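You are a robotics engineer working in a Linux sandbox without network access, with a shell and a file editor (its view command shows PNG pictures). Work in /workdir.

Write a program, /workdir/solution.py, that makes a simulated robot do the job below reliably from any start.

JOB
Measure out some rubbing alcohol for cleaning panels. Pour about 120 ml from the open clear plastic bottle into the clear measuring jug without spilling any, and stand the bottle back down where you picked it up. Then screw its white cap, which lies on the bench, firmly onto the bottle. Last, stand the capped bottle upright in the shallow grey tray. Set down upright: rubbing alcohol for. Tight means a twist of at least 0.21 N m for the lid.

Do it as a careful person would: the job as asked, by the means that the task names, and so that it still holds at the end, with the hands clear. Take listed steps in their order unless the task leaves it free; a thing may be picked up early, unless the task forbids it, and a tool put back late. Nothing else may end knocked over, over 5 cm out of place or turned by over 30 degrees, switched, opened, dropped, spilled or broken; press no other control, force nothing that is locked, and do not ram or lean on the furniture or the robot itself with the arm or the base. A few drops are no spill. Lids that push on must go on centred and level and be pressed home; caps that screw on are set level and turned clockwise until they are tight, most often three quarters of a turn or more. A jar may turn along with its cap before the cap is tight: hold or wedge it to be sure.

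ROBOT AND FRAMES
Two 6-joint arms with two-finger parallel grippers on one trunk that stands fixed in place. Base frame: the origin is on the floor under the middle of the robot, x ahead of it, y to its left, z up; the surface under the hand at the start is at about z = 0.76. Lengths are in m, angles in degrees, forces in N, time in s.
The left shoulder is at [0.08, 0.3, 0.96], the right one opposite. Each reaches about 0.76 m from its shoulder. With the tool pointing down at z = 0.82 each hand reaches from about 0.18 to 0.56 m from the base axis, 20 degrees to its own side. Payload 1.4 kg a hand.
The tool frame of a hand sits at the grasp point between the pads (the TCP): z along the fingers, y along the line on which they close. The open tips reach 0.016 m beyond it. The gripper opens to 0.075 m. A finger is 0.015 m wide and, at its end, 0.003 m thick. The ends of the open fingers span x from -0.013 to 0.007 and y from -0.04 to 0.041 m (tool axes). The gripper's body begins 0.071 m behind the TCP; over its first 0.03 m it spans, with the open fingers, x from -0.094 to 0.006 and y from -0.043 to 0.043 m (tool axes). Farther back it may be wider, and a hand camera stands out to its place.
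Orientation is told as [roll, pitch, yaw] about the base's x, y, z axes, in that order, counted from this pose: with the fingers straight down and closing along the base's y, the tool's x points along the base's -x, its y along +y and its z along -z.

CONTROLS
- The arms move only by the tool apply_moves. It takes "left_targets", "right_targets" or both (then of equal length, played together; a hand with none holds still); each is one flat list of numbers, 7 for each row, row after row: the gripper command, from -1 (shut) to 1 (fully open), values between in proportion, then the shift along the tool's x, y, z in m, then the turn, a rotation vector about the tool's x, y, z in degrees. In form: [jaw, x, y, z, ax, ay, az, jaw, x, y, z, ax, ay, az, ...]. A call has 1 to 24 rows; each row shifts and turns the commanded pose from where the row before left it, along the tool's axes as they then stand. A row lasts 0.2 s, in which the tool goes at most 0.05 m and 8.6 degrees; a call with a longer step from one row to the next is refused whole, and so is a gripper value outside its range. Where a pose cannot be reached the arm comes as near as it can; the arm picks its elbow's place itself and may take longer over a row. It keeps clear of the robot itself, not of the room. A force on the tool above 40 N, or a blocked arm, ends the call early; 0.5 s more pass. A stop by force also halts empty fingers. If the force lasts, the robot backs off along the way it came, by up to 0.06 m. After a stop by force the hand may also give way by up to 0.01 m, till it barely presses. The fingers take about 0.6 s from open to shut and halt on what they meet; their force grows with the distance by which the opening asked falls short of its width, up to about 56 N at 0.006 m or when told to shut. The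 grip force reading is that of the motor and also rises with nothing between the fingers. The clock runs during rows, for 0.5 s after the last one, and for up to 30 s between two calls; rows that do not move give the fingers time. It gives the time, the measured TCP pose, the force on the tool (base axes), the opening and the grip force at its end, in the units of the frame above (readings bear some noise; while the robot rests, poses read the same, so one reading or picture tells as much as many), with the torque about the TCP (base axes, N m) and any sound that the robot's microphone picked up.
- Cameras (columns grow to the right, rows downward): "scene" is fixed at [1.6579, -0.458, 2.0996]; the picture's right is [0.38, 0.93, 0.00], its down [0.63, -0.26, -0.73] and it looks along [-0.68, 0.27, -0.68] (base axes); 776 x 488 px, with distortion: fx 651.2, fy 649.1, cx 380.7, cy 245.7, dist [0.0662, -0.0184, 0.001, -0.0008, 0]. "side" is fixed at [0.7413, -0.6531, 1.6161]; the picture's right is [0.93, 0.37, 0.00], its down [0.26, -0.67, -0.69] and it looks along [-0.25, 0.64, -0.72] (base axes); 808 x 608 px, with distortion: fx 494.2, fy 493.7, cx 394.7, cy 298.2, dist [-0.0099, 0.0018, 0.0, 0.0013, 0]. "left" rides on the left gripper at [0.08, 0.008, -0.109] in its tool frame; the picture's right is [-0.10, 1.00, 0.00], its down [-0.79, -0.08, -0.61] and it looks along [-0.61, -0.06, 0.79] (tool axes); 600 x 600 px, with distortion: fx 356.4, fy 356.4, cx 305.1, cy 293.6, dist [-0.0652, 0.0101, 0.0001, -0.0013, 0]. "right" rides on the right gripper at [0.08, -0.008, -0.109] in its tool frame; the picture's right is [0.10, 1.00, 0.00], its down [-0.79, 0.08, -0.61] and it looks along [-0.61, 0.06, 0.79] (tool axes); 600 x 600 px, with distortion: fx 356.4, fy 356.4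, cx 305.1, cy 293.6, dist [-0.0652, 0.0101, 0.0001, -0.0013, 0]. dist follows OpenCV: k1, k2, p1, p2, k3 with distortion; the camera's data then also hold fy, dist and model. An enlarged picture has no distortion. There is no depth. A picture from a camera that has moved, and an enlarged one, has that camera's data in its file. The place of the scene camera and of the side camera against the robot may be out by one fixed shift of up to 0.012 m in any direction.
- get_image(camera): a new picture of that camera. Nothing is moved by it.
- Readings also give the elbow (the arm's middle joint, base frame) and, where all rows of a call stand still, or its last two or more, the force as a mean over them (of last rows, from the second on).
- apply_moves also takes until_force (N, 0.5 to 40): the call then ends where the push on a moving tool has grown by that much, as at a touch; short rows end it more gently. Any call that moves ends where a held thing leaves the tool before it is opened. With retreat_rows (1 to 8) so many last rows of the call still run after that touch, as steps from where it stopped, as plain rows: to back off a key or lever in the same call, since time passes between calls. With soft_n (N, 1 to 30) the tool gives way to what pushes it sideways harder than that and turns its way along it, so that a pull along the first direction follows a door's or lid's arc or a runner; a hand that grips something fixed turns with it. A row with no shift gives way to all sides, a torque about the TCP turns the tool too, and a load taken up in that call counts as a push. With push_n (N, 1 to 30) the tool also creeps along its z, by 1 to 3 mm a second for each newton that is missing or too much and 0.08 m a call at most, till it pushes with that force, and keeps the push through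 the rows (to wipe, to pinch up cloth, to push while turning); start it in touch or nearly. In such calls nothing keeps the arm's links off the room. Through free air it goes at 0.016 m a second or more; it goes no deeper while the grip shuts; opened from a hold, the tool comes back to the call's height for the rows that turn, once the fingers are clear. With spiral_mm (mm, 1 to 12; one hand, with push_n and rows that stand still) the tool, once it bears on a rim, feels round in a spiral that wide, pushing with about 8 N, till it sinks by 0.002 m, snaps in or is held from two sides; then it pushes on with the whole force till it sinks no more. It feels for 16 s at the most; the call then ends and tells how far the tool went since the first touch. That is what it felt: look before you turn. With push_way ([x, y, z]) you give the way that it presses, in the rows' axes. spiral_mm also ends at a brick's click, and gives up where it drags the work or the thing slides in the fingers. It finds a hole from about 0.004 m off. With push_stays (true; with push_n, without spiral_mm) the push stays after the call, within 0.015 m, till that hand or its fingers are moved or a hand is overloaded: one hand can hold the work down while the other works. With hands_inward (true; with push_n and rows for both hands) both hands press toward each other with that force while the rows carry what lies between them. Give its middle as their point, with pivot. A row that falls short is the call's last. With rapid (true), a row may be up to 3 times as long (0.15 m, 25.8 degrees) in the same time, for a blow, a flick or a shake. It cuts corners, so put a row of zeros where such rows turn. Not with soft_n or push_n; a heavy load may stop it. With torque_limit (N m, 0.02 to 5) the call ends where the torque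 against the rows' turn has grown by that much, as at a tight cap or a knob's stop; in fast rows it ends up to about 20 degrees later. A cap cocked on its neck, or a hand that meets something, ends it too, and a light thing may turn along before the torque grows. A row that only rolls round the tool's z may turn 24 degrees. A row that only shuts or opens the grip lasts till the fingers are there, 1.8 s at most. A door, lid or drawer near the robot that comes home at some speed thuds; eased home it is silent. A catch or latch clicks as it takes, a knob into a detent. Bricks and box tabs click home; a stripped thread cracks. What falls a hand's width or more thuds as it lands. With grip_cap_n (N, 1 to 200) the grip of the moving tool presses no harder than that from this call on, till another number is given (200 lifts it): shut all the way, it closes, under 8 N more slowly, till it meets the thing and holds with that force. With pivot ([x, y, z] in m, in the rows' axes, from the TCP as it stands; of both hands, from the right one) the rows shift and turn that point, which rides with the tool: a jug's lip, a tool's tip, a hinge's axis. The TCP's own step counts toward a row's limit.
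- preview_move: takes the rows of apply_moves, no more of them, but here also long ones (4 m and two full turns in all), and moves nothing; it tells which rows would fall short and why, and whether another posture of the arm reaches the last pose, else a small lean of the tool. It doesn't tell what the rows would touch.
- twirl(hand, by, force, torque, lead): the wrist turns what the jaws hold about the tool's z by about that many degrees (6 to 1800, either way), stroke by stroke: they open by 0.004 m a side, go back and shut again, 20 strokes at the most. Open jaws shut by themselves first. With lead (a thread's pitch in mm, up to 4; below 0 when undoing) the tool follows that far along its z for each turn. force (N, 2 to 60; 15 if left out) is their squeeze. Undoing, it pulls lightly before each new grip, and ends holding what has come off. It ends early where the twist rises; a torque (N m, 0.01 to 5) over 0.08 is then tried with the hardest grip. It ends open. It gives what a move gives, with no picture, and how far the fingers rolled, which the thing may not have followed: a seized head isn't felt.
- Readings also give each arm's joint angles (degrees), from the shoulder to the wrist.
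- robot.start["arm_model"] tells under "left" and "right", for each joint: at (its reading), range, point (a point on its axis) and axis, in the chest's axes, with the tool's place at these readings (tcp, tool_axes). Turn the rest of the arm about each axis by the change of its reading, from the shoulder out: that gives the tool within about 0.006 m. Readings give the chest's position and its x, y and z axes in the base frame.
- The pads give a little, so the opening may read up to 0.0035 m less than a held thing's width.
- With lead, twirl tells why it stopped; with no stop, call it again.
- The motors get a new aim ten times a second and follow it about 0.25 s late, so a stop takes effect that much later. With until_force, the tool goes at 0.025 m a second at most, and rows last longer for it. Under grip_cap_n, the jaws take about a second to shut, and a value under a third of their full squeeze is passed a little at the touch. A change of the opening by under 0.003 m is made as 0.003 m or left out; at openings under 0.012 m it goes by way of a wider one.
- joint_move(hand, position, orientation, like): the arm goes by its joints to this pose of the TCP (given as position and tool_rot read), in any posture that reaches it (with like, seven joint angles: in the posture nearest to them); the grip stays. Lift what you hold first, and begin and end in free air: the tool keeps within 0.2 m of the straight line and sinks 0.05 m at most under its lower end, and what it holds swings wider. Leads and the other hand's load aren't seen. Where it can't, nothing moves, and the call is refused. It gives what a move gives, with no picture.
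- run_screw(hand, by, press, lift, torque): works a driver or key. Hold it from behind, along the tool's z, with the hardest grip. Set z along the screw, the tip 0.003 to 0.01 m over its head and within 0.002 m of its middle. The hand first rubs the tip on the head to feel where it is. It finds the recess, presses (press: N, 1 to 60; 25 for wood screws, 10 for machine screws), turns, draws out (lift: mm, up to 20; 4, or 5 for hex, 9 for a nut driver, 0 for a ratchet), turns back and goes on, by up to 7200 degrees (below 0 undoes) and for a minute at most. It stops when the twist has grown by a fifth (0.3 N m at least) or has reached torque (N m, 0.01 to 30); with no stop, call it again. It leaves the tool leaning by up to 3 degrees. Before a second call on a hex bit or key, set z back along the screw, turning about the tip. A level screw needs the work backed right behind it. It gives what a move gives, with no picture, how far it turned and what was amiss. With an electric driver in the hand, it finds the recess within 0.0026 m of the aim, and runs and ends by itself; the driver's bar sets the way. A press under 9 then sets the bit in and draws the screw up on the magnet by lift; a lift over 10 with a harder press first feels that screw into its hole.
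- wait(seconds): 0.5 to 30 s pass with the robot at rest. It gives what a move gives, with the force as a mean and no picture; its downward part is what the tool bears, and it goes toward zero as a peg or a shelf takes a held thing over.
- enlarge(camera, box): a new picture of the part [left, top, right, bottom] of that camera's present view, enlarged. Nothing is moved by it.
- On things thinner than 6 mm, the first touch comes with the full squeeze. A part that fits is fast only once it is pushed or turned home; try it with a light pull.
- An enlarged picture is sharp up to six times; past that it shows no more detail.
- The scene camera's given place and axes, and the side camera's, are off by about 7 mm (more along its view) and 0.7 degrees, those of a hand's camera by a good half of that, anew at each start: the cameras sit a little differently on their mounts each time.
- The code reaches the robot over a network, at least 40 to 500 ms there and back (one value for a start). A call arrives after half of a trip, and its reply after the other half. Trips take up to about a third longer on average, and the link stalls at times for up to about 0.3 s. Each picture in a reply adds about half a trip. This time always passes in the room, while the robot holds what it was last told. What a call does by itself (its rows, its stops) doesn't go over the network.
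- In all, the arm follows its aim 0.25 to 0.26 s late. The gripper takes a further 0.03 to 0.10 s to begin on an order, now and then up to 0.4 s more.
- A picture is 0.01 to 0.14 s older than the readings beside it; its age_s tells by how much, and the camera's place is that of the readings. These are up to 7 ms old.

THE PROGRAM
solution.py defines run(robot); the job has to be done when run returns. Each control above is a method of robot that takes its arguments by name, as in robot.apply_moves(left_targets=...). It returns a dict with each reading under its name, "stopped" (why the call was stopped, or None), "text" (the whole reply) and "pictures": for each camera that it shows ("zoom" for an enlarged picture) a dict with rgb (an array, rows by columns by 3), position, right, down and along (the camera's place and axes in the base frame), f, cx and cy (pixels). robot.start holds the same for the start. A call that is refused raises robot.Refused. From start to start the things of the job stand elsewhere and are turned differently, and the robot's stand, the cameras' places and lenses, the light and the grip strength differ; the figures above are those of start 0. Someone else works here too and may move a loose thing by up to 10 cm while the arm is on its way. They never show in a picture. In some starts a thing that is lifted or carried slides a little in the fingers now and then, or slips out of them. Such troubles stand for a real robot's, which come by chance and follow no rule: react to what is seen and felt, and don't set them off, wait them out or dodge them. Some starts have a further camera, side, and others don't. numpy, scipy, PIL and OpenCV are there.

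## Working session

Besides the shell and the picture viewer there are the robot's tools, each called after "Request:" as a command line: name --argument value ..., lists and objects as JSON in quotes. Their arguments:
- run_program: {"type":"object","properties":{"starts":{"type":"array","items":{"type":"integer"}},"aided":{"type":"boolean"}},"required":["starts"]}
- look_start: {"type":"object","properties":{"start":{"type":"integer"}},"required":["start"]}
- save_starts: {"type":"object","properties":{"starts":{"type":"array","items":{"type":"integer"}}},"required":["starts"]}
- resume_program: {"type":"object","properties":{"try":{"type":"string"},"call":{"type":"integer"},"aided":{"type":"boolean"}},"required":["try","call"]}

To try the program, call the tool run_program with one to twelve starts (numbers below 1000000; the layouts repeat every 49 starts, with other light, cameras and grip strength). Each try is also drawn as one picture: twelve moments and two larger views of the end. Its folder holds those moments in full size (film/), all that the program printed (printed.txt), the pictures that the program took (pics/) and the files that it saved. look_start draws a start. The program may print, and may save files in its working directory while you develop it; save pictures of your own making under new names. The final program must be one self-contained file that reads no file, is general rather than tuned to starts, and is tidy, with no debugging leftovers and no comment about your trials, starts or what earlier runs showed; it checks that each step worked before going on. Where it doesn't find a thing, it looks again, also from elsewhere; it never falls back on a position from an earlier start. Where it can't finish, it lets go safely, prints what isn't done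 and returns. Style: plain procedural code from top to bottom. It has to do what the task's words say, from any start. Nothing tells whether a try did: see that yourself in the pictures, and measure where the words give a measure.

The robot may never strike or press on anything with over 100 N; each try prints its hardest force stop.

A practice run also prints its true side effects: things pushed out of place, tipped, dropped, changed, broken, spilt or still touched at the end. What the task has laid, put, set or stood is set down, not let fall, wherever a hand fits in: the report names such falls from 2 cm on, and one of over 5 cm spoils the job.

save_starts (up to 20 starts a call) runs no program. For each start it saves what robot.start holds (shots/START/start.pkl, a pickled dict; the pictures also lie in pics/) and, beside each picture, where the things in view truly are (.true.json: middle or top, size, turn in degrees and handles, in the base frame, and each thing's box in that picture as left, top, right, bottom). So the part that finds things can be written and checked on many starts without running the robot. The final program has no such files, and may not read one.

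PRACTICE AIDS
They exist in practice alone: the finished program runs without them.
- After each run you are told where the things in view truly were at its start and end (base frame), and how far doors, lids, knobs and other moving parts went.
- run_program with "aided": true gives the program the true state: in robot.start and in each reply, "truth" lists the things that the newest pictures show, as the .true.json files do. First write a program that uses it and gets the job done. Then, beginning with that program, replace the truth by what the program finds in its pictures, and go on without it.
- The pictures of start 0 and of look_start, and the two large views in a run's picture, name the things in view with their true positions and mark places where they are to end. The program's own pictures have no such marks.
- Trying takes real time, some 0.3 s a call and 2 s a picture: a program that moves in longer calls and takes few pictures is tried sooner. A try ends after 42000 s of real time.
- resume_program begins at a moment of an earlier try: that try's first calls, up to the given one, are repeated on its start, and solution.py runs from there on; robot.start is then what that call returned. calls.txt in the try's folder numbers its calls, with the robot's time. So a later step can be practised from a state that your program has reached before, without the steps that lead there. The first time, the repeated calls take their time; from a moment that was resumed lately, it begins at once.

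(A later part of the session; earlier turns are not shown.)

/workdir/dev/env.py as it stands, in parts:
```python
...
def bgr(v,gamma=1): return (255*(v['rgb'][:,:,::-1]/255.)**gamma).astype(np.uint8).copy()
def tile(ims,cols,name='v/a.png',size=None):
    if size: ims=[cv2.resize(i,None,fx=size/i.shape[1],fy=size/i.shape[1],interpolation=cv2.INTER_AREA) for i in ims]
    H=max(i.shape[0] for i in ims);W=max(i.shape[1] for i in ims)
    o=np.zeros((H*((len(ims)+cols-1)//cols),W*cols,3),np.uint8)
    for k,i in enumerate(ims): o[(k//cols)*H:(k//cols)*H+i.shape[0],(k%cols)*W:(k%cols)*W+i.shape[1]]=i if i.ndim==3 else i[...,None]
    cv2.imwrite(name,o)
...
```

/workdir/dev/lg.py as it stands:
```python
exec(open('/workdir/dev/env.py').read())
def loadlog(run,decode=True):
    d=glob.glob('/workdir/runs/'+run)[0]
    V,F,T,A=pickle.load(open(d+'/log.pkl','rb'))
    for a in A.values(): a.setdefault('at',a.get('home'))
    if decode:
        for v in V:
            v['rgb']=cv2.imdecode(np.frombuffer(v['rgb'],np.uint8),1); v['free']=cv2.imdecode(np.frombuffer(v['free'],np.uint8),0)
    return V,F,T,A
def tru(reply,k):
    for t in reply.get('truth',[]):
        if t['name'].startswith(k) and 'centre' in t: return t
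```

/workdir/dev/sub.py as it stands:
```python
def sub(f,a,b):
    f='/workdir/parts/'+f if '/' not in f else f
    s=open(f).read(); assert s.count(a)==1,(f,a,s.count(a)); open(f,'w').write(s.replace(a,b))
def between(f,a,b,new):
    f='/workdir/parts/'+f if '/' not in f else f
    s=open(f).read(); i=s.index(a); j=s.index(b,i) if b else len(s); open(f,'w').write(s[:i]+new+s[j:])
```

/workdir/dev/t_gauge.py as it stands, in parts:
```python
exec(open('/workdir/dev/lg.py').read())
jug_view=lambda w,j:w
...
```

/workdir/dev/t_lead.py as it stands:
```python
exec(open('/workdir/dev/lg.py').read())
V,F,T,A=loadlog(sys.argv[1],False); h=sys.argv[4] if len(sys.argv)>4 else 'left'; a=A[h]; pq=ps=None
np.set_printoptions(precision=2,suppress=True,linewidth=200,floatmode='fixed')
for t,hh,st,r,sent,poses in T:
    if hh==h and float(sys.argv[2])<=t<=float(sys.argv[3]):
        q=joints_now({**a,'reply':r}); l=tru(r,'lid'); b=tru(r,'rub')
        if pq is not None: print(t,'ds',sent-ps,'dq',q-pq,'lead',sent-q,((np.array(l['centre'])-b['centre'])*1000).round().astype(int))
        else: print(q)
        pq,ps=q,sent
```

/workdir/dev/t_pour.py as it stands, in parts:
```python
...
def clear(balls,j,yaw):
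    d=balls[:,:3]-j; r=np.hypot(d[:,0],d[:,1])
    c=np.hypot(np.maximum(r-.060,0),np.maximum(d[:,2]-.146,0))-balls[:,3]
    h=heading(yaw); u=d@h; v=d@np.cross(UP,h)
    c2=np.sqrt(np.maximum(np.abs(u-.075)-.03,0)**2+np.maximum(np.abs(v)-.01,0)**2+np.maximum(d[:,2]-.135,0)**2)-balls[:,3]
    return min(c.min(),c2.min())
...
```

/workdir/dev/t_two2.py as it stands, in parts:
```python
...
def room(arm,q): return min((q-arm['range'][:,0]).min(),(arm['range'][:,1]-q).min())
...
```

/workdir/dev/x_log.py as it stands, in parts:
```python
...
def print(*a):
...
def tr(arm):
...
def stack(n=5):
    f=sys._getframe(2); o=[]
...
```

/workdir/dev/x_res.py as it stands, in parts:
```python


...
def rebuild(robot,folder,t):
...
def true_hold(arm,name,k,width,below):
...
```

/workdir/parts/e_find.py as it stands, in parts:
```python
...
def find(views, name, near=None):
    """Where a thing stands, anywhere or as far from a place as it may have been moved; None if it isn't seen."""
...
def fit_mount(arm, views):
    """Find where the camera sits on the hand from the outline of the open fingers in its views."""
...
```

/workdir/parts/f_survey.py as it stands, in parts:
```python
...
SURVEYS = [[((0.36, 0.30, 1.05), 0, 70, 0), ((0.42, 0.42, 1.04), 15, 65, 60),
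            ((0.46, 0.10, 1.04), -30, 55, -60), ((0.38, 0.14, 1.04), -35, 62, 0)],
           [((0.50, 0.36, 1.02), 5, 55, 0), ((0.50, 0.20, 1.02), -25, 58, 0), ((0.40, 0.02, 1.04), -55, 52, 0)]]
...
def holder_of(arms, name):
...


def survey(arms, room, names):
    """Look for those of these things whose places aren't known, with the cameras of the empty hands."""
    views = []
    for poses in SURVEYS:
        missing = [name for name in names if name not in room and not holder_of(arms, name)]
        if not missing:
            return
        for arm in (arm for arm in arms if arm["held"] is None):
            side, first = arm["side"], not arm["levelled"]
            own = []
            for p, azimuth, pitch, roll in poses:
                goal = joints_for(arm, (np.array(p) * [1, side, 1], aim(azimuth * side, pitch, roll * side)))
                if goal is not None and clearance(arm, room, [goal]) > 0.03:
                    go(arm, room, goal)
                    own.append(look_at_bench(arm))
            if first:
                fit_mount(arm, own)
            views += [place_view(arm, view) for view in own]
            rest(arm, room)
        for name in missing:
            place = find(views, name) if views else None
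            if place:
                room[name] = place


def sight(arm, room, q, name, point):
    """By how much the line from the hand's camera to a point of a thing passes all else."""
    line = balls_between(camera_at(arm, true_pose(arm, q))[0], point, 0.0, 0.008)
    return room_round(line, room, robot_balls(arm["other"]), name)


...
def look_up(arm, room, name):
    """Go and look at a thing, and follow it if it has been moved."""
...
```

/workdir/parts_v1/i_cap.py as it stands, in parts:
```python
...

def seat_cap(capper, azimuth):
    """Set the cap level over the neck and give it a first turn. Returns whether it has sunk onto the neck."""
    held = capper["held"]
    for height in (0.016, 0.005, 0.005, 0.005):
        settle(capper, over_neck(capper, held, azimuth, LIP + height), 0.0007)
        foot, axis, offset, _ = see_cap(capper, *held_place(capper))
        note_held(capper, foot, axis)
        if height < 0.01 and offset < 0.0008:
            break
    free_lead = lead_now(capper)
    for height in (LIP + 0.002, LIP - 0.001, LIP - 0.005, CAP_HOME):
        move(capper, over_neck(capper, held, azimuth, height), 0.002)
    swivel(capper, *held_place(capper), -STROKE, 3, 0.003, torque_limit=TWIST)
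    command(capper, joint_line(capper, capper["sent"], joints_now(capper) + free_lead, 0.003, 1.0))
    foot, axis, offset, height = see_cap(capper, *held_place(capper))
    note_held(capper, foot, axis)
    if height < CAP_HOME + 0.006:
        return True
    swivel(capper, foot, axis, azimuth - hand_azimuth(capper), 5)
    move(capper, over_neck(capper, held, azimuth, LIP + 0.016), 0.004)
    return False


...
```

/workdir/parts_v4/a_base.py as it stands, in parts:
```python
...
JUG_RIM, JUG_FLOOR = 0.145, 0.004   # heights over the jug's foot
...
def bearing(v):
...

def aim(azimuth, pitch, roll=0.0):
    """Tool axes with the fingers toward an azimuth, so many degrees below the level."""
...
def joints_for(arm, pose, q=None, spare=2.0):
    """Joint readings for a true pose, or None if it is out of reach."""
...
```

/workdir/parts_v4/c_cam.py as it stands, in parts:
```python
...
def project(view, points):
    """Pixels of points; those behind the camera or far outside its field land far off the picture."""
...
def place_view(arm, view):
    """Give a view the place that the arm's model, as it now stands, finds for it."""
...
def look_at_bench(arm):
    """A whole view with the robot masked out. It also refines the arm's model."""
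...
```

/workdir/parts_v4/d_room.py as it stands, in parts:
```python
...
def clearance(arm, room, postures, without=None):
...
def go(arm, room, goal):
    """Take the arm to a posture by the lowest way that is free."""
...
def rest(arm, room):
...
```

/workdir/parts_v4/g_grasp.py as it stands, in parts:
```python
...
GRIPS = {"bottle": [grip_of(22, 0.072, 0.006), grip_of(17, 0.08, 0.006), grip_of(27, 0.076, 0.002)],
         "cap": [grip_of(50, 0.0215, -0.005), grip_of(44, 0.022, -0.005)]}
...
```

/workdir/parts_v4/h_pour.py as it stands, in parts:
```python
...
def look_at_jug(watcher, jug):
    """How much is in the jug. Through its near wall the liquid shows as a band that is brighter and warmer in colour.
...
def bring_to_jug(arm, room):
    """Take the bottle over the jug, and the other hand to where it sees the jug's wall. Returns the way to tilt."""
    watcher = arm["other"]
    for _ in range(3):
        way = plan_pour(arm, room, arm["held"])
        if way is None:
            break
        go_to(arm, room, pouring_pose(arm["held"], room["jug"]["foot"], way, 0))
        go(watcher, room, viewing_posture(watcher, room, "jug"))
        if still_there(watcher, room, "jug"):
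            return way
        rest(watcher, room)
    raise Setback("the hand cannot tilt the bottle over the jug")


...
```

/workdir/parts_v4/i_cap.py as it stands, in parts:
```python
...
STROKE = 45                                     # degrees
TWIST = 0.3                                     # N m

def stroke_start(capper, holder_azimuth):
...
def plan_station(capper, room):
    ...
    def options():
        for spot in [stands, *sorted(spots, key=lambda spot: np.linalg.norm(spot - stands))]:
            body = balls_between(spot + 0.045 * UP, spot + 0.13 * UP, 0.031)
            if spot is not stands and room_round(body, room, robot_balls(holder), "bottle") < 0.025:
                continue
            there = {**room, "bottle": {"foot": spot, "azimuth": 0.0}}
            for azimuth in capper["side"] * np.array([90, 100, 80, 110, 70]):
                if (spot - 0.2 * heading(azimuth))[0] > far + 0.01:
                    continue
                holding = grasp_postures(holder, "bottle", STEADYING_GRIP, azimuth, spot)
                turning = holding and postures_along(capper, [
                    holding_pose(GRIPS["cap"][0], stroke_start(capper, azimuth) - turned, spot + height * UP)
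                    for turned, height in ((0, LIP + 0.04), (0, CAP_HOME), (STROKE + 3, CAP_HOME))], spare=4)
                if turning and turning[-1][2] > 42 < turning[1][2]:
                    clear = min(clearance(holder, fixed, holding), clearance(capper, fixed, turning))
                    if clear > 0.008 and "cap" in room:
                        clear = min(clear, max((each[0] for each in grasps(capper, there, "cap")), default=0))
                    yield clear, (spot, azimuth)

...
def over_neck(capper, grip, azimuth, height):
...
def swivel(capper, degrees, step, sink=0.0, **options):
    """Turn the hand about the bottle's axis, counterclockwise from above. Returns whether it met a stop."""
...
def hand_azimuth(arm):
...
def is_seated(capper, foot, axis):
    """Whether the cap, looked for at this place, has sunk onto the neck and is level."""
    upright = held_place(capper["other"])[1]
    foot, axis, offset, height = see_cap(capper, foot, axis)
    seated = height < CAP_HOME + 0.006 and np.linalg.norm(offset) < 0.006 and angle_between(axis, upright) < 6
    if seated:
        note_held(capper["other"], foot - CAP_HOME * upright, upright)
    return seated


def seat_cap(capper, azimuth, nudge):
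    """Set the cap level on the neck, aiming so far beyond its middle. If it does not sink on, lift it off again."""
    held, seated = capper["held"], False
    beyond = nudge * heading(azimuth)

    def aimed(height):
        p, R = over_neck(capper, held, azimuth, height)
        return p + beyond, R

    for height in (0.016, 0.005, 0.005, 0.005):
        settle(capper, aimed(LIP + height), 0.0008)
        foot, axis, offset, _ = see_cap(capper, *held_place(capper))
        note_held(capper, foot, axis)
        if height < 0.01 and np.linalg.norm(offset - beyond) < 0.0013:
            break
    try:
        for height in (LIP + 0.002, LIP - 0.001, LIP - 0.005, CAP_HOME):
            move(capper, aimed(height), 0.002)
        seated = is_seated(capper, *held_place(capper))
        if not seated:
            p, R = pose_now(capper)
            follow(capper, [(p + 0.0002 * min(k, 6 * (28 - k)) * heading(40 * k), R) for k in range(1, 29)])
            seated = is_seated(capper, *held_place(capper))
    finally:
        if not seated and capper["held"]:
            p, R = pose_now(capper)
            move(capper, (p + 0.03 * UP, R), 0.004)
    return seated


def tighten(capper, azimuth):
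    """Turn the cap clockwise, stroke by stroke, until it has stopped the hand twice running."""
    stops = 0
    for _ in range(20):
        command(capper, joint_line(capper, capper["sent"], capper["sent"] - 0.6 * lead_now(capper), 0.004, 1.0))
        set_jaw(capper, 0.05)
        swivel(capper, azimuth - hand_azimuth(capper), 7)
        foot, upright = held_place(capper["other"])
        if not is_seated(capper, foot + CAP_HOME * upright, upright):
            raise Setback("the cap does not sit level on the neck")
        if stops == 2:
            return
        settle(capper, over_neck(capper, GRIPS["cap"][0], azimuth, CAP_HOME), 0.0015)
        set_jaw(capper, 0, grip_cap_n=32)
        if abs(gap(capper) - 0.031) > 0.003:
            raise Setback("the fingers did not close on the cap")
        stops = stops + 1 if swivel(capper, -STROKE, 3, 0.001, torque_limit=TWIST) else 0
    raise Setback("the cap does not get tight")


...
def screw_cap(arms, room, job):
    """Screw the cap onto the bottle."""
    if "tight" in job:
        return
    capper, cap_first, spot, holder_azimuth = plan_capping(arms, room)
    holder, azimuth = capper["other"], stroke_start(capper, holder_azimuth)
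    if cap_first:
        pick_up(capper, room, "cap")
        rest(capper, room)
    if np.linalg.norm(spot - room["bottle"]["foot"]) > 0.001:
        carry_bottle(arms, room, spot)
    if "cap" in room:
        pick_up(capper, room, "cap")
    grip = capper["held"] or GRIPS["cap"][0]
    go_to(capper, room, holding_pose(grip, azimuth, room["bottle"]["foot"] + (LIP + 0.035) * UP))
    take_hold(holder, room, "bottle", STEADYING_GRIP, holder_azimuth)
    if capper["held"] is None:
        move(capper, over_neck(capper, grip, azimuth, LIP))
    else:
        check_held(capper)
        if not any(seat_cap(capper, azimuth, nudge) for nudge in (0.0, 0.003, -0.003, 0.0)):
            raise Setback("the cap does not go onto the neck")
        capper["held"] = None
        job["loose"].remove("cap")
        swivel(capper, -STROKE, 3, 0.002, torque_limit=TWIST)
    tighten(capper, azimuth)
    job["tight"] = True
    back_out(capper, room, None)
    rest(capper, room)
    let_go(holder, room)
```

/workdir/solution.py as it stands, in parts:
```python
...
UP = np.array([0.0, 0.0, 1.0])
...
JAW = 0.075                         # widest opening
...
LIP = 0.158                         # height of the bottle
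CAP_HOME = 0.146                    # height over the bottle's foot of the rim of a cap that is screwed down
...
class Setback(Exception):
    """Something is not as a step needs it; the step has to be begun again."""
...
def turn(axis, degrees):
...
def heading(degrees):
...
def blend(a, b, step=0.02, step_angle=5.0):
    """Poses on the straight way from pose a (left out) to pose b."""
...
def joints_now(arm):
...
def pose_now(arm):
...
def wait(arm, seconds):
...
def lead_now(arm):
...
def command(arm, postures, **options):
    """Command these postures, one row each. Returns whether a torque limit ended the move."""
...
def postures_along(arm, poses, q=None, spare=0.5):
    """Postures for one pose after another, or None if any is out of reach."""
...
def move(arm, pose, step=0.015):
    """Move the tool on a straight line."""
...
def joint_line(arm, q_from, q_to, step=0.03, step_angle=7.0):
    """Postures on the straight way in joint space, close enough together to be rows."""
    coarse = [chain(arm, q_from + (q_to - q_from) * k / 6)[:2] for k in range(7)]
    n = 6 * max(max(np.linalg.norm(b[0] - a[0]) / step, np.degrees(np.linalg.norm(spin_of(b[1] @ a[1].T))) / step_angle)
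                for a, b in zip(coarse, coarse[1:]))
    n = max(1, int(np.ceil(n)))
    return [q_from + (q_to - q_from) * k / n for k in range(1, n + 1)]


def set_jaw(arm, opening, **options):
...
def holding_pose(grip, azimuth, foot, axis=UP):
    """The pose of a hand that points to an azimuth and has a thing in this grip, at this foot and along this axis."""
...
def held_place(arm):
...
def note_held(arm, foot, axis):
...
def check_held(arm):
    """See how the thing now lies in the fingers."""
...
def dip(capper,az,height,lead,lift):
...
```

```bash
cd /workdir; cat > /tmp/e.py <<'E'
exec(open('/workdir/dev/sub.py').read())
between('i_cap.py','def seat_cap(','def tighten(','''def dip(capper, azimuth, height, nudge, lead):
    """Lower the cap in one go from well above the neck, aiming so far beyond its middle. Returns the lead that was missing.

    Every joint comes from the same side each time, so its friction repeats itself.
    """
    top, end = (over_neck(capper, capper["held"], azimuth, each) for each in (LIP + 0.04, height))
    way = postures_along(capper, [(p + nudge * heading(azimuth), R) for p, R in [top, *blend(top, end, 0.005)]],
                         joints_now(capper))
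    if way is None:
        raise Setback(f"the {capper['hand']} hand cannot reach the bottle's neck")
    above, slack = way[0] + lead, np.array([1.5, 0, 0, 0, 2.5, 2.5])
    command(capper, [*joint_line(capper, capper["sent"], above, 0.012),
                     *(above - k * slack for k in (1, 1, 1, 0.5, 0)), *(way + lead)])
    return way[-1] - joints_now(capper)


def seat_cap(capper, azimuth):
    """Set the cap level on the neck. Dips that halt over the lip find the lead for the dip that goes all the way."""
    lead = lead_now(capper)
    try:
        for nudge in (0, 0, 0.0015, -0.0015, 0.003, -0.003):
            for height, gain in ((0.014, 1.0), (0.009, 0.5)):
                lead = lead + gain * dip(capper, azimuth, LIP + height, nudge, lead)
                note_held(capper, *see_cap(capper, *held_place(capper))[:2])
            dip(capper, azimuth, CAP_HOME - 0.003, nudge, lead)
            if is_seated(capper, *held_place(capper)):
                return
        raise Setback("the cap does not go onto the neck")
    except Setback:
        if capper["held"]:
            dip(capper, azimuth, LIP + 0.035, 0, lead)
        raise


''')
sub('i_cap.py','''        if not any(seat_cap(capper, azimuth, nudge) for nudge in (0.0, 0.003, -0.003, 0.0)):
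            raise Setback("the cap does not go onto the neck")
''','''        seat_cap(capper, azimuth)
''')
sub('i_cap.py','height < CAP_HOME + 0.006','height < LIP - 0.005')
E
python3 /tmp/e.py
cat > dev/x14.py <<'E'
def _run(robot):
    capper,holder=rebuild(robot,'025_start193',216.6)
    true_hold(holder,'bottle','rub',.062,.079); true_hold(capper,'cap','lid',.032,.008)
    az=hand_azimuth(capper); check_held(capper)
    rel=lambda:(lambda T:'%s/%s/%s'%(((np.array(T['lid']['centre'])-T['rub']['centre'])@turn(UP,az)*1000).round().astype(int),T['lid']['tilt'],T['rub']['tilt']))(tr(capper))
    o=[]; global see_cap; sc=see_cap
    def see_cap(*a):
        r=sc(*a); o.append(rel()+'~%s'%(r[2]@turn(UP,az)*1000)[:2].round(1)); return r
    for k in range(6):
        o.clear(); a=az-8*k
        move(capper,over_neck(capper,capper['held'],a,LIP+.035))
        seat_cap(capper,a); print('About',k,*o)
        swivel(capper,15,5); p,R=pose_now(capper); move(capper,(p+.04*UP,R),.004)
E
bash dev/build.sh dev/x_log.py dev/x_res.py dev/x14.py; python3 -m py_compile solution.py
```

```text
(no output)
```

Request:
resume_program --try "025_start193" --call 152 --aided true

```text
start 193: the program ran to its end; ended at 411 s after 81 calls; force stops 0; side effects: alcohol bottle is still touched; alcohol bottle/cap is still touched; picture: runs/032_start193/film.png
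truly, at the start (base frame, m): rubbing alcohol bottle middle [0.559, 0.067, 0.839], turned -90.0 degrees; measuring jug middle [0.423, 0.234, 0.832], turned -94.0 degrees; tray for finished work top [0.426, -0.27, 0.764], turned -71.0 degrees; tray for finished work middle [0.426, -0.27, 0.777], turned -71.0 degrees; press plug middle [0.665, -0.25, 0.814], turned -180.0 degrees; lid middle [0.43, -0.03, 0.768], turned -90.0 degrees; press cord middle [0.738, 0.034, 0.855]
truly, at the end (base frame, m): rubbing alcohol bottle middle [0.53, 0.1, 0.841], turned -75.0 degrees; measuring jug middle [0.423, 0.234, 0.832], turned -94.0 degrees; tray for finished work top [0.426, -0.27, 0.764], turned -71.0 degrees; lid middle [0.534, 0.093, 0.96], turned -154.0 degrees; press cord middle [0.738, 0.034, 0.855]; torn paper scrap middle [0.819, 0.054, 0.76], its own corners [[0.748, 0.078, 0.76], [0.771, 0.014, 0.76], [0.883, 0.044, 0.76], [0.878, 0.082, 0.76]], 100% lying open; printed metal plaque middle [0.857, 0.006, 0.761], turned -88.0 degrees; magnet pack middle [0.85, -0.025, 0.765], turned -89.0 degrees; press plug middle [0.665, -0.25, 0.814], turned -180.0 degrees; tray for finished work middle [0.426, -0.27, 0.777], turned -71.0 degrees; dog transfer middle [0.854, 0.348, 0.887], its own corners [[0.739, 0.43, 0.89], [0.826, 0.209, 0.887], [0.969, 0.265, 0.887], [0.883, 0.486, 0.887]], 100% lying open; long non-stick sheet middle [0.87, 0.338, 0.862], its own corners [[0.666, 0.53, 0.764], [0.666, 0.146, 0.764], [1.133, 0.146, 0.886], [1.133, 0.53, 0.884]], 85% lying open; breaker reset button middle [0.94, 0.112, 1.077], slid to -0.0 (shut 0.0, open 0.004); short non-stick sheet middle [0.892, 0.311, 0.874], its own corners [[0.719, 0.503, 0.78], [0.719, 0.119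, 0.78], [1.136, 0.119, 0.886], [1.136, 0.503, 0.886]], 86% lying open
truly, parts that move: breaker reset button slides from 0 (shut) to 4 (open) mm: -0 at the start, -0 to -0 on the way, -0 at the end
About 0 [ -3   2 107]/0/0~[-2.4  2.7] [ 0  0 96]/0/0~[ 0.8 -0.2] [ 1  0 78]/0/0~[ 1.  -0.2]
About 1 [  2   3 107]/1/1~[0.6 2.9] [ 1  0 95]/1/1~[-1.  -0.1] [ 9  2 87]/1/1~[8.7 1.5] [  1  -2 100]/2/1~[-0.6 -1.2] [ 1  1 89]/1/1~[-1.   0.6] [ 8  2 88]/1/1~[7.5 1.4] [  3   0 100]/1/1~[ 1.8 -1.4] [ 2  1 98]/1/1~[ 0.3 -0.2] [ 7  2 88]/1/1~[7.1 2.1] [-1  0 96]/1/1~[-2.7 -0.2] [ 0  1 98]/0/1~[-0.8  0.3] [ 1  1 79]/1/1~[ 0.2 -0. ]
About 2 [  2   3 109]/1/1~[-1.1  3.1] [ 4  0 96]/0/1~[0.8 0.8] [10  1 88]/0/1~[7.7 1.2] [ 1 -1 97]/2/1~[-1.5  0.3] [ 1 -2 92]/1/1~[-1.1 -1.3] [ 1  0 79]/0/1~[-0.2 -0.1]
About 3 [  1   3 107]/1/2~[-3.3  4.5] [ 4 -2 94]/1/2~[-0.2 -0. ] [11  0 87]/2/2~[6.7 0.8] [  3   0 102]/4/2~[-1.4  0.3] [ 3 -2 87]/1/2~[ 0.2 -1.2] [ 2 -1 77]/2/2~[-1.   0.4]
CRASH Setback("the cap or the bottle's neck is not where the hand expects it") ['run', '_run', 'wrapped', 'seat_cap', 'is_seated', 'see_cap', 'wrapped', 'see_cap']
```

```bash
cd /workdir; python3 dev/t_lead.py 032_start193 216 345 | sed 's/  */ /g; s/0\./\./g' | cut -c1-150
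```

```text
[ 19.65 27.50 78.00 35.89 75.31 -18.64]
221.1 ds [ .10 .31 4.12 -4.53 .34 .27] dq [-.19 .56 2.70 -3.42 .17 -.17] lead [ .33 .55 .78 -.96 .09 .19] [ -1 4 107]
225.7 ds [ .46 .56 1.65 -2.28 .31 .49] dq [ .40 .50 1.72 -2.46 .09 .59] lead [ .39 .61 .70 -.77 .31 .09] [ 0 0 96]
231.5 ds [ .01 .80 4.31 -5.10 .06 -.02] dq [ .20 .34 4.00 -4.71 .45 .02] lead [ .20 1.07 1.02 -1.17 -.07 .05] [ 1 -1 78]
233.9 ds [ 2.66 -1.30 2.24 -2.75 11.06 13.97] dq [ 2.44 -1.42 2.78 -3.95 9.88 11.23] lead [.42 1.18 .47 .02 1.11 2.80] [ 0 0 78]
236.7 ds [-.06 -1.34 -7.24 8.58 -.04 -.04] dq [ .13 -.04 -5.65 7.95 1.15 2.23] lead [ .23 -.11 -1.12 .65 -.08 .52] [ 0 -2 97]
238.2 ds [ -4.04 2.28 -9.88 1.90 -16.85 -21.40] dq [ -3.77 1.30 -1.16 11.12 -16.45 -2.39] lead [-.04 .86 -.83 .43 -.48 -.48] [ 0 -5 134]
241.4 ds [-.25 1.08 4.91 -4.98 -.39 -.99] dq [-.53 1.19 4.12 -4.44 -.87 -1.83] lead [ .24 .75 -.05 -.10 .00 .37] [ 4 1 107]
246.1 ds [ .48 -.09 2.64 -2.53 .73 .73] dq [ .35 .09 2.41 -2.13 .49 .65] lead [ .38 .57 .19 -.50 .25 .44] [ 1 -1 95]
251.9 ds [ .06 .61 4.62 -5.61 .10 -.02] dq [ .16 -.14 3.44 -6.42 -.20 .61] lead [ .28 1.32 1.37 .31 .55 -.18] [ 8 -5 87]
257.0 ds [-.04 -.92 -5.22 6.16 -.02 -.03] dq [ .02 -.22 -3.88 6.83 .49 -.33] lead [ .22 .62 .02 -.37 .04 .12] [ 0 -2 100]
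261.8 ds [-.39 -.88 2.95 -3.44 -.83 -.06] dq [-.51 -.13 2.85 -3.34 -1.10 -.14] lead [ .34 -.14 .12 -.47 .32 .21] [ 1 0 89]
267.6 ds [ .07 .49 4.20 -5.22 -.03 .33] dq [ .29 -.60 2.87 -5.37 .20 .59] lead [ .13 .95 1.46 -.33 .08 -.05] [ 7 -4 88]
272.6 ds [-.03 -.82 -5.28 6.06 -.09 .04] dq [-.03 -.12 -3.74 5.87 -.17 -.21] lead [ .13 .26 -.08 -.15 .16 .20] [ 2 -2 100]
277.5 ds [-.12 .06 .93 -1.07 .01 -.05] dq [-.09 -.11 .60 -.46 .17 .14] lead [ .10 .42 .25 -.76 .00 .01] [ 2 -1 98]
283.2 ds [ .07 .98 4.44 -5.56 -.03 -.05] dq [-.05 .15 3.39 -5.69 -.30 -.21] lead [ .22 1.25 1.29 -.63 .28 .16] [ 7 -3 88]
288.3 ds [-.24 -1.70 -4.04 5.79 -.14 -.21] dq [-.18 -.40 -2.66 5.57 .07 -.08] lead [ .16 -.04 -.09 -.41 .07 .04] [-1 1 96]
293.2 ds [-.11 -.40 .97 -1.40 -.32 .06] dq [-.02 -.65 .96 -1.43 -.16 .12] lead [ .07 .21 -.08 -.37 -.10 -.02] [ 1 1 98]
299.0 ds [ .04 .93 4.37 -5.22 .02 -.07] dq [ .15 .08 4.70 -5.71 .15 -.04] lead [-.03 1.06 -.41 .11 -.23 -.05] [ 1 0 79]
301.4 ds [ 2.79 -2.25 3.89 -5.00 11.56 14.06] dq [ 2.55 -1.63 3.29 -4.72 1.06 11.87] lead [ .21 .45 .19 -.17 1.27 2.14] [ 0 -1 78]
304.1 ds [-.05 -1.52 -7.04 8.57 -.04 -.04] dq [ .20 -.79 -5.47 7.70 1.38 1.95] lead [-.04 -.28 -1.38 .70 -.14 .15] [ -1 -2 101]
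305.7 ds [ -4.18 4.39 -12.63 14.23 -17.11 -22.07] dq [ -3.91 2.83 -12.54 14.10 -16.62 -21.27] lead [-.30 1.28 -1.46 .83 -.63 -.64] [ 0 -4 138]
308.9 ds [-.22 1.72 4.45 -4.58 -.47 -.76] dq [-.60 1.98 3.34 -3.50 -1.22 -1.49] lead [ .07 1.02 -.35 -.25 .12 .09] [ 3 1 109]
313.4 ds [ .51 -.01 3.31 -3.75 .59 1.18] dq [ .57 .09 3.01 -3.74 .92 1.43] lead [ .01 .92 -.06 -.27 -.21 -.16] [ 3 -2 96]
319.2 ds [-.02 .73 4.35 -5.09 -.23 -.04] dq [-.09 -.15 3.43 -5.69 -.99 .13] lead [ .07 1.79 .87 .33 .56 -.33] [ 8 -6 88]
324.2 ds [-.06 -.87 -5.32 6.22 -.03 -.06] dq [-.10 -.00 -3.45 6.13 .44 -.46] lead [ .11 .92 -1.00 .42 .09 .07] [ 0 -1 97]
329.0 ds [-.25 -1.07 2.73 -3.40 -.91 .41] dq [-.18 -.71 2.68 -3.04 -.93 .46] lead [ .03 .56 -.96 .06 .10 .02] [ 0 -2 92]
334.8 ds [-.06 .74 4.01 -5.12 -.09 .11] dq [-.05 -.09 3.87 -5.01 -.03 .07] lead [ .02 1.39 -.83 -.06 .04 .06] [ 1 -1 79]
337.2 ds [ 2.63 -3.51 6.15 -7.92 11.26 14.69] dq [ 2.66 -2.70 5.21 -7.85 1.24 12.65] lead [-.01 .57 .11 -.13 1.05 2.10] [ 1 -2 77]
339.9 ds [-.05 -1.60 -6.93 8.54 -.03 -.04] dq [ .06 -.88 -5.20 7.89 1.06 1.92] lead [-.12 -.15 -1.61 .51 -.04 .13] [ 0 -3 100]
341.5 ds [ -4.02 5.77 -15.17 18.04 -16.57 -23.40] dq [ -3.69 3.81 -14.52 17.40 -15.73 -22.74] lead [-.45 1.81 -2.27 1.16 -.88 -.53] [ 0 -2 138]
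344.7 ds [-.31 2.01 4.04 -4.15 -.83 -.64] dq [-.66 2.33 2.87 -3.19 -1.59 -1.22] lead [-.09 1.49 -1.10 .20 -.12 .05] [ 3 2 107]
```

```bash
cd /workdir; cat > /tmp/e.py <<'E'
exec(open('/workdir/dev/sub.py').read())
between('i_cap.py','def dip(','def tighten(','''def dip(capper, azimuth, lead, stops):
    """Lower the cap in one go from well above the neck. Returns the lead that was missing at the end.

    Each stop is a height over the bottle's foot, a shift ahead, and the angle by which the cap's near edge hangs
    down. Every joint comes from the same side each time, so its friction repeats itself.
    """
    foot, axis = held_place(capper["other"])
    poses = [holding_pose(capper["held"], azimuth, foot + height * axis + ahead * heading(azimuth),
                          turn(heading(azimuth - 90), tilt) @ axis)
             for height, ahead, tilt in [(LIP + 0.04, *stops[0][1:]), *stops]]
    way = postures_along(capper, [poses[0], *(pose for a, b in zip(poses, poses[1:]) for pose in blend(a, b, 0.004, 3))],
                         joints_now(capper))
    if way is None:
        raise Setback(f"the {capper['hand']} hand cannot reach the bottle's neck")
    above, slack = way[0] + lead, np.array([1.5, 0, 0, 0, 2.5, 2.5])
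    command(capper, [*joint_line(capper, capper["sent"], above, 0.012), *(above - k * slack for k in (1, 1, 1, 0.5, 0))])
    command(capper, way + lead)
    return way[-1] - joints_now(capper)


def seat_cap(capper, azimuth):
    """Hook the cap's near edge behind the neck, push it on and level it. Two dips that halt over the lip find the lead."""
    lead = lead_now(capper)
    try:
        for _ in range(5):
            for height, gain in ((0.016, 1.0), (0.011, 0.5)):
                lead = lead + gain * dip(capper, azimuth, lead, [(LIP + height, -0.005, HOOK)])
                note_held(capper, *see_cap(capper, *held_place(capper))[:2])
            dip(capper, azimuth, lead, [(CAP_HOME + 0.003, -0.005, HOOK), (CAP_HOME, 0.004, HOOK), (CAP_HOME - 0.002, 0, 0)])
            if is_seated(capper, *held_place(capper)):
                return
        raise Setback("the cap does not go onto the neck")
    except Setback:
        if capper["held"]:
            dip(capper, azimuth, lead, [(LIP + 0.035, 0, 0)])
        raise


''')
sub('i_cap.py','TWIST = 0.3 ','HOOK = 9                                        # degrees by which the cap leans as it is set on\nTWIST = 0.3 ')
f='/workdir/dev/x14.py'
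sub(f,"range(6)","range(7)")
sub(f,"a=az-8*k","a=az+(0,-8,8,-4,4,-12,0)[k]")
sub(f,"        swivel(capper,15,5); p,R=pose_now(capper); move(capper,(p+.04*UP,R),.004)\n","""        p,R=pose_now(capper); move(capper,(p+.003*UP,R),.004); swivel(capper,12,5); p,R=pose_now(capper); move(capper,(p+.045*UP,R),.004)
        holder['held']=None; set_jaw(holder,JAW); wait(holder,.5); set_jaw(holder,0,grip_cap_n=25); true_hold(holder,'bottle','rub',.062,.079)
""")
E
python3 /tmp/e.py;bash dev/build.sh dev/x_log.py dev/x_res.py dev/x14.py; python3 -m py_compile solution.py
```

```text
(no output)
```

Request:
resume_program --try "025_start193" --call 152 --aided true

```text
start 193: the program ran to its end; ended at 445 s after 122 calls; force stops 0; side effects: alcohol bottle is still touched; alcohol bottle/cap is still touched; picture: runs/033_start193/film.png
truly, at the start (base frame, m): rubbing alcohol bottle middle [0.559, 0.067, 0.839], turned -90.0 degrees; measuring jug middle [0.423, 0.234, 0.832], turned -94.0 degrees; tray for finished work top [0.426, -0.27, 0.764], turned -71.0 degrees; tray for finished work middle [0.426, -0.27, 0.777], turned -71.0 degrees; press plug middle [0.665, -0.25, 0.814], turned -180.0 degrees; lid middle [0.43, -0.03, 0.768], turned -90.0 degrees; press cord middle [0.738, 0.034, 0.855]
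truly, at the end (base frame, m): rubbing alcohol bottle middle [0.531, 0.112, 0.839], turned -75.0 degrees; measuring jug middle [0.423, 0.234, 0.832], turned -94.0 degrees; tray for finished work top [0.426, -0.27, 0.764], turned -71.0 degrees; lid middle [0.529, 0.111, 0.943], turned -125.0 degrees; press cord middle [0.738, 0.034, 0.855]; torn paper scrap middle [0.819, 0.054, 0.76], its own corners [[0.748, 0.078, 0.76], [0.771, 0.014, 0.76], [0.883, 0.044, 0.76], [0.878, 0.082, 0.76]], 100% lying open; printed metal plaque middle [0.857, 0.006, 0.761], turned -88.0 degrees; magnet pack middle [0.85, -0.025, 0.765], turned -89.0 degrees; press plug middle [0.665, -0.25, 0.814], turned -180.0 degrees; tray for finished work middle [0.426, -0.27, 0.777], turned -71.0 degrees; dog transfer middle [0.854, 0.348, 0.887], its own corners [[0.739, 0.43, 0.89], [0.826, 0.209, 0.887], [0.969, 0.265, 0.887], [0.883, 0.486, 0.887]], 100% lying open; long non-stick sheet middle [0.87, 0.338, 0.862], its own corners [[0.666, 0.53, 0.764], [0.666, 0.146, 0.764], [1.133, 0.146, 0.886], [1.133, 0.53, 0.884]], 85% lying open; short non-stick sheet middle [0.892, 0.311, 0.874], its own corners [[0.719, 0.503, 0.78], [0.719, 0.119, 0.78], [1.136, 0.119, 0.886], [1.136, 0.503, 0.886]], 86% lying open; breaker reset button middle [0.94, 0.112, 1.077], slid to -0.0 (shut 0.0, open 0.004)
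truly, parts that move: breaker reset button slides from 0 (shut) to 4 (open) mm: -0 at the start, -0 to -0 on the way, -0 at the end
About 0 [-10   3 102]/8/0~[-6.7  3.2] [ -8   0 103]/9/0~[-5.3 -0. ] [ 1  1 78]/0/0~[ 3.2 -0.1]
About 1 [-12   4 109]/10/1~[-11.8   4.3] [ -4   2 103]/10/1~[-4.4  1.3] [ 2  1 78]/1/1~[ 2.8 -0.5]
About 2 [-14  -1 111]/9/2~[-14.   -2.5] [ -5   1 101]/9/2~[-6.  -0.5] [ 4  0 87]/2/4~[-0.6  0.1] [-1  2 98]/7/4~[-4.7  2. ] [ -1  -2 101]/8/4~[-4.5 -1.6] [ 3  1 77]/3/2~[ 0.8 -0.1]
  MOVED 325.4 rub [5. 0. 1.] 2 ['command', 'set_jaw']
About 3 [-10   3 115]/9/2~[-10.6   1.1] [ -5   1 102]/9/2~[-4.8 -0.4] [ 2  1 77]/2/2~[ 2.3 -0.1]
About 4 [-16   1 112]/8/1~[-15.5  -1.1] [ -6   0 100]/9/1~[-5.5 -1.2] [ 0  1 78]/1/1~[2.7 0.2]
About 5 [-12   4 103]/9/1~[-12.8   3.3] [ -3   2 102]/9/1~[-4.2  0.7] [ 2  1 78]/1/1~[ 2.3 -0.5]
About 6 [-14   5 115]/9/1~[-14.9   4.1] [-4  0 99]/9/1~[-4.3 -1.5] [ 2  1 78]/1/1~[-0.1 -0. ]
  MOVED 445.1 rub [4. 0. 0.] 1 ['command', 'set_jaw']
```

```bash
cd /workdir; cat > /tmp/e.py <<'E'
exec(open('/workdir/dev/sub.py').read())
sub('i_cap.py','(CAP_HOME, 0.004, HOOK), (CAP_HOME - 0.002, 0, 0)','(CAP_HOME, 0.003, HOOK), (CAP_HOME - 0.003, 0, 0)')
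between('i_cap.py','                turning = holding and','                    clear = min(clearance(holder','''                start = stroke_start(capper, azimuth)
                turning = holding and postures_along(capper, [
                    holding_pose(GRIPS["cap"][0], start - turned, spot + height * UP, turn(heading(start - 90), lean) @ UP)
                    for turned, height, lean in ((0, LIP + 0.04, HOOK), (0, LIP, HOOK), (0, CAP_HOME, 0),
                                                 (STROKE + 3, CAP_HOME, 0))], spare=4)
                if turning and min(q[2] for q in turning[2:]) > 42:
''')
sub('i_cap.py','''    capper, cap_first, spot, holder_azimuth = plan_capping''','''    look_round(arms, room)
    capper, cap_first, spot, holder_azimuth = plan_capping''')
between('f_survey.py','def survey(','def sight(','''def survey_views(arms, room, poses):
    """Views from these poses with the cameras of the empty hands."""
    views = []
    for arm in (arm for arm in arms if arm["held"] is None):
        side, first = arm["side"], not arm["levelled"]
        own = []
        for p, azimuth, pitch, roll in poses:
            goal = joints_for(arm, (np.array(p) * [1, side, 1], aim(azimuth * side, pitch, roll * side)))
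            if goal is not None and clearance(arm, room, [goal]) > 0.03:
                go(arm, room, goal)
                own.append(look_at_bench(arm))
        if first:
            fit_mount(arm, own)
        views += [place_view(arm, view) for view in own]
        rest(arm, room)
    return views


def survey(arms, room, names):
    """Look for those of these things whose places aren't known; if need be, from further poses."""
    views = []
    for poses in SURVEYS:
        missing = [name for name in names if name not in room and not holder_of(arms, name)]
        if missing:
            views += survey_views(arms, room, poses)
        for name in missing:
            place = find(views, name) if views else None
            if place:
                room[name] = place


def look_round(arms, room):
    """See whether anything has been moved in the meantime."""
    views = survey_views(arms, room, SURVEYS[0])
    for name, before in room.items():
        place = find(views, name, before) if views else None
        if place and np.linalg.norm(place["foot"] - before["foot"]) > 0.02:
            room[name] = place


''')
sub('h_pour.py','''    watcher = arm["other"]
    for _ in range(3):
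        way = plan_pour''','''    watcher = arm["other"]
    look_up(watcher, room, "jug")
    for _ in range(3):
        rest(watcher, room)
        way = plan_pour''')
sub('h_pour.py','''            return way
        rest(watcher, room)
''','''            return way
''')
E
python3 /tmp/e.py; for s in 187 193 169 158; do echo $s; awk '/^tilt_bottle/{printf " |t%s %s>%s", $4,$6,$8} /^  jug/{printf " =%s",$3} /^pour/{print ""; exit}' runs/025_start$s/log.txt; done; cat dev/t_ctrl.py; cat dev/plan_all.sh; cat dev/t_plan.py
```

```text
187
 |t76.5 60.0>56.5 =0 |t81.6 84.0>82.5 =0 |t83.0 88.4>88.7 =0 |t83.9 91.1>91.6 =49 |t85.0 92.5>92.7 =128 |t85.9 93.7>93.4 =102 |t86.8 94.3>94.1 =104 |t88.7 55.0>57.8 =124 |t94.8 0.0>0.9
193
 |t76.8 60.0>57.9 =0 |t81.0 84.0>83.8 =0 |t82.1 88.2>88.1 =0 |t83.0 90.4>90.6 =0 |t83.8 92.1>92.0 =0 |t84.7 93.6>93.5 =92 |t85.6 95.0>95.6 =66 |t86.4 96.1>95.8 =90 |t87.3 96.7>96.7 =115 |t89.4 55.0>56.7 =121 |t95.6 0.0>0.7
169
 |t106.5 60.0>57.7 =0 |t112.2 84.0>83.7 =94 |t114.4 55.0>57.0 =0 |t120.6 82.0>80.1 =0 |t122.4 86.8>86.8 =0 |t124.0 90.3>90.3 =0 |t125.7 93.4>93.4 =74 |t127.1 95.4>95.3 =104 |t129.5 55.0>57.1 =121 |t136.4 0.0>0.5
158
 |t90.0 60.0>57.4 =0 |t98.0 84.0>82.5 =0 |t100.0 88.8>88.6 =0 |t101.7 92.7>93.4 =74 |t103.3 94.7>94.7 =100 |t106.0 55.0>56.9 =113 |t113.0 92.7>90.6 =115 |t114.8 93.4>93.7 =119 |t117.3 55.0>56.9 =119 |t124.3 0.0>0.7
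import numpy as np
def trial(rng,first,div,off,lead,rk,cap=30):
    tau=rng.uniform(1.3,3.5); slope=rng.uniform(6,9.5); v84=rng.uniform(-35,80); trip=rng.uniform(.04,.5)*1.15; bias=rng.normal(0,2); stick=rng.uniform(0,.8)
    piv=rng.random()<.2; tp=rng.uniform(2,14); dp=rng.uniform(-3,3)
    S=dict(t=0,V=0,th=60.,Q=0,live=0,pk=0,sl=0)
    def adv(T,to=None):
        n=max(1,int(T/.05)); a=S['th']
        for i in range(n):
            if to is not None: S['th']=a+(to-a)*(i+1)/n
            th=S['th']+(dp if piv and S['t']>tp else 0)
            e=v84+slope*(th-84)-S['V']; S['Q']=(e/tau+1.) if e>0 else 0; S['V']+=S['Q']*T/n; S['t']+=T/n; S['pk']=max(S['pk'],S['Q']); S['live']+=T/n*(e>-15)
            S['sl']=max(S['Q'],S['sl']*np.exp(-T/n/1.5))
    def tilt(to,rate):
        adv(trip/2+.25); adv(max(.2,abs(to-S['th'])/rate),to+rng.normal(0,stick/2)); adv(.25+trip/2); return S['t']
    def look():
        adv(trip/2); r=S['V']-.07*S['Q']+(bias+rng.normal(0,1+.7*S['sl']) if S['sl']>.3 else rng.normal(0,1)); adv(trip+.1); return r if S['V']>10 else 0
    th=first; vol=0; pulses=0
    for k in range(4):
        pulses+=1; before=S['t']; now=tilt(th,16); rate=0
        while True:
            dt=now-before
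            r=np.clip(look(),vol,vol+cap*dt); rate=.5*rate+.5*(r-vol)/dt; vol=r
            if vol+lead+rk*rate*min(dt,2.5)>120 or th>=110: break
            th=min(110,th+min(dt,2.5)*(120+off-vol)/div); before=now; now=tilt(th,13)
        tilt(60,35); adv(2.5); S['sl']=0; vol=look(); th-=2
        if vol>113: break
    return S['V'],S['live'],pulses,S['pk']
for P in [(84,55,10,0,1.5),(84,55,10,0,1.2),(84,65,10,0,1.2),(84,65,10,2,1.),(84,70,15,0,1.3),(84,80,20,0,1.3),(84,80,10,0,1.2),(84,100,25,0,1.3),(82,65,10,0,1.3),(84,65,5,0,1.2)]:
    rng=np.random.default_rng(0); R=np.array([trial(rng,*P) for _ in range(600)])
    print(P,'V',np.percentile(R[:,0],[0,1,10,50,90,99,100]).round(),'live %.1f pulses %.2f peak %.0f'%(R[:,1].mean(),R[:,2].mean(),np.percentile(R[:,3],90)))
cd /workdir; export OMP_NUM_THREADS=1 OPENBLAS_NUM_THREADS=1; (timeout 550 python3 dev/t_plan.py $(seq 0 2 48) > /tmp/p0 &  timeout 550 python3 dev/t_plan.py $(seq 1 2 48) > /tmp/p1; wait); sort -n /tmp/p0 /tmp/p1 | sed 's/\[[LR][bc]\] //g' | cut -c1-200
exec(open('/workdir/dev/env.py').read())
def put(arm,q):
    p,R=chain(arm,q)[:2]; r=dict(arm['reply']); h=arm['hand']
    r[h+'_position']=p; r[h+'_tool_rot']=Rotation.from_matrix(R@TOOL_DOWN.T).as_euler('xyz',degrees=True); r[h+'_joint angles']=np.insert(q,2,0)
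    arm['reply']=arm['other']['reply']=r; arm['sent']=q
def jaw(arm,g): arm['reply']=arm['other']['reply']={**arm['reply'],arm['hand']+'_finger_gap':g}
LOG=[];ELB=[]
def command(arm,way,**o):
    who=sys._getframe(2).f_code.co_name
    if who=='swivel' or who=='follow' and sys._getframe(3).f_code.co_name=='swivel': ELB.append(min(q[2] for q in way))
    if who in('go','back_out'):
        c=clearance(arm,ROOM,way[1:] or way if isinstance(way,list) else way,'bottle' if who=='back_out' else None)
        t=max(angle_between(true_pose(arm,q)[1]@arm['held']['axis'],UP) for q in way) if arm['held'] else 0
        z=max((lambda P:(P[0]+P[1]@arm['held']['foot'])[2])(true_pose(arm,q)) for q in way)-BENCH if arm['held'] else 0
        if c<.007 or t>8 or z>.08 and z<.17 and arm['held']['name']=='bottle': LOG.append('%s:%s/%.0f%s%s'%(arm['hand'][0],sys._getframe(3).f_code.co_name[:6],c*1000,'/t%.0f'%t if t>8 else '','/z%.0f'%(z*1e3) if z>.08 else ''))
    put(arm,way[-1]); return 'torque_limit' in o
def settle(arm,pose,*a,**k): put(arm,postures_along(arm,[pose],joints_now(arm))[0])
def set_jaw(arm,o,**k): jaw(arm,o or (.059 if pose_now(arm)[1][2,2]>-.6 else .031))
def see_near(arm,name,foot,axis,spans): return foot,axis
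def still_there(*a): return True
def wait(*a): pass
def make_gauge(*a): pass
def let_flow(arm,jug,way,*a): tilt_bottle(arm,jug,way,105,20); return 100
def look_at_jug(*a): return 120
def see_cap(capper,foot,axis): return foot,axis,np.zeros(3),.147
_ps=plan_station
def plan_station(c,room):
    t=time.time(); r=_ps(c,room); LOG.append('S%s %s'%(c['hand'][0]+'B'*('cap' not in room),r and '(%.2f,%.2f) d%.0f a%d'%(*r[0][:2],1000*np.linalg.norm(r[0]-room['bottle']['foot']),r[1]))+' %.0fs'%(time.time()-t)); return r
_th=take_hold
def take_hold(arm,room,name,grip,az):
    c=clearance(arm,room,grasp_postures(arm,name,grip,az,room[name]['foot'])[:-1],name)
    LOG.append('[%s%s%s]'%(arm['hand'][0].upper(),name[0],' c%.0f'%(c*1000) if c<.012 else '')); _th(arm,room,name,grip,az)
_sd=set_down
def set_down(arm,room,foot,az):
    if foot[2]>BENCH+.001:
        LOG.append('T%.0f/%+.0f/c%.0f'%(1000*np.linalg.norm((foot-room['tray']['foot'])[:2]),az-bearing(foot-arm['points'][0]),1000*clearance(arm,room,[joints_for(arm,holding_pose(arm['held'],az,foot))])))
    _sd(arm,room,foot,az)
def mkroom(s):
    T=true_things(s); F=feet(T)
    return {n:{'foot':F[n],'azimuth':T[k]['yaw'] if n in('jug','tray') else 0} for n,k in (('bottle','rubb'),('cap','lid'),('jug','meas'),('tray','tray'))}
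_p=print
def print(*a,**k): pass
def dry(s,room=None):
    global ROOM
    L,R=fake(0); ROOM=room=room or mkroom(s); LOG.clear(); ELB.clear(); t=time.time(); job={'loose':list(POSTS)}
    put(L,rest_posture(L)); put(R,rest_posture(R))
    try:
        for st in (pour,stand_back,screw_cap,stand_in_tray): st([L,R],room,job)
    except Exception as e:
        import traceback; LOG.append('!!!! %r %s'%(e,[f.name for f in traceback.extract_tb(e.__traceback__)][1:]))
    _p(s,' '.join(LOG),'e%d'%min(ELB or [0]),'%.0fs'%(time.time()-t),flush=True)
if __name__=='__main__':
    for s in (map(int,sys.argv[1:]) if sys.argv[1:] else range(49)): dry(s)
```

```bash
cd /workdir; cat dev/t_gauge.py; cat > dev/t_gview.py <<'E'
exec(open('/workdir/dev/lg.py').read())
def unroll(view,jug):
    step=.00025; depths,angles=np.mgrid[-0.0045:0.034:step,-50:50:270j]
    radii,angles=0.048+0.0735*depths,np.radians(angles+bearing(view["C"]-jug))
    wall=jug+np.stack([radii*np.cos(angles),radii*np.sin(angles),JUG_FLOOR+depths],-1)
    return cv2.remap(bgr(view,.7),project(view,wall).astype(np.float32),None,cv2.INTER_LINEAR)[::-1]
if __name__=='__main__':
  ims=[]
  for r in sys.argv[1:]:
    V,F,T,A=loadlog(r)
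    for v in V:
        if 'gauge' in v:
            jug_view=lambda w,j:v
            im=unroll(v,v['gauge']).copy(); cv2.putText(im,'%s %d: %.0f'%(r[-3:],v['i'],look_at_jug(None,v['gauge'])),(3,14),0,.5,(0,255,255),1); ims.append(im)
  tile(ims,6)
E
python3 dev/t_gview.py 025_start187 025_start193 025_start169 025_start158
```

```text
exec(open('/workdir/dev/lg.py').read())
jug_view=lambda w,j:w
for r in sys.argv[1:]:
    V,F,T,A=loadlog(r)
    f=[f for f in F if f['name'] in('jug foot','near jug')][0]
    G=[V[f['i']]]+[v for v in V if 'look_at_jug' in v['tag']][3*(f['name']=='jug foot'):]
    for g0 in (G[0],G[-1])[:len(G)]:
        jug=see_jug(g0,f['foot']); print(r,[round(look_at_jug(g,jug)) for g in G])
    del V
```

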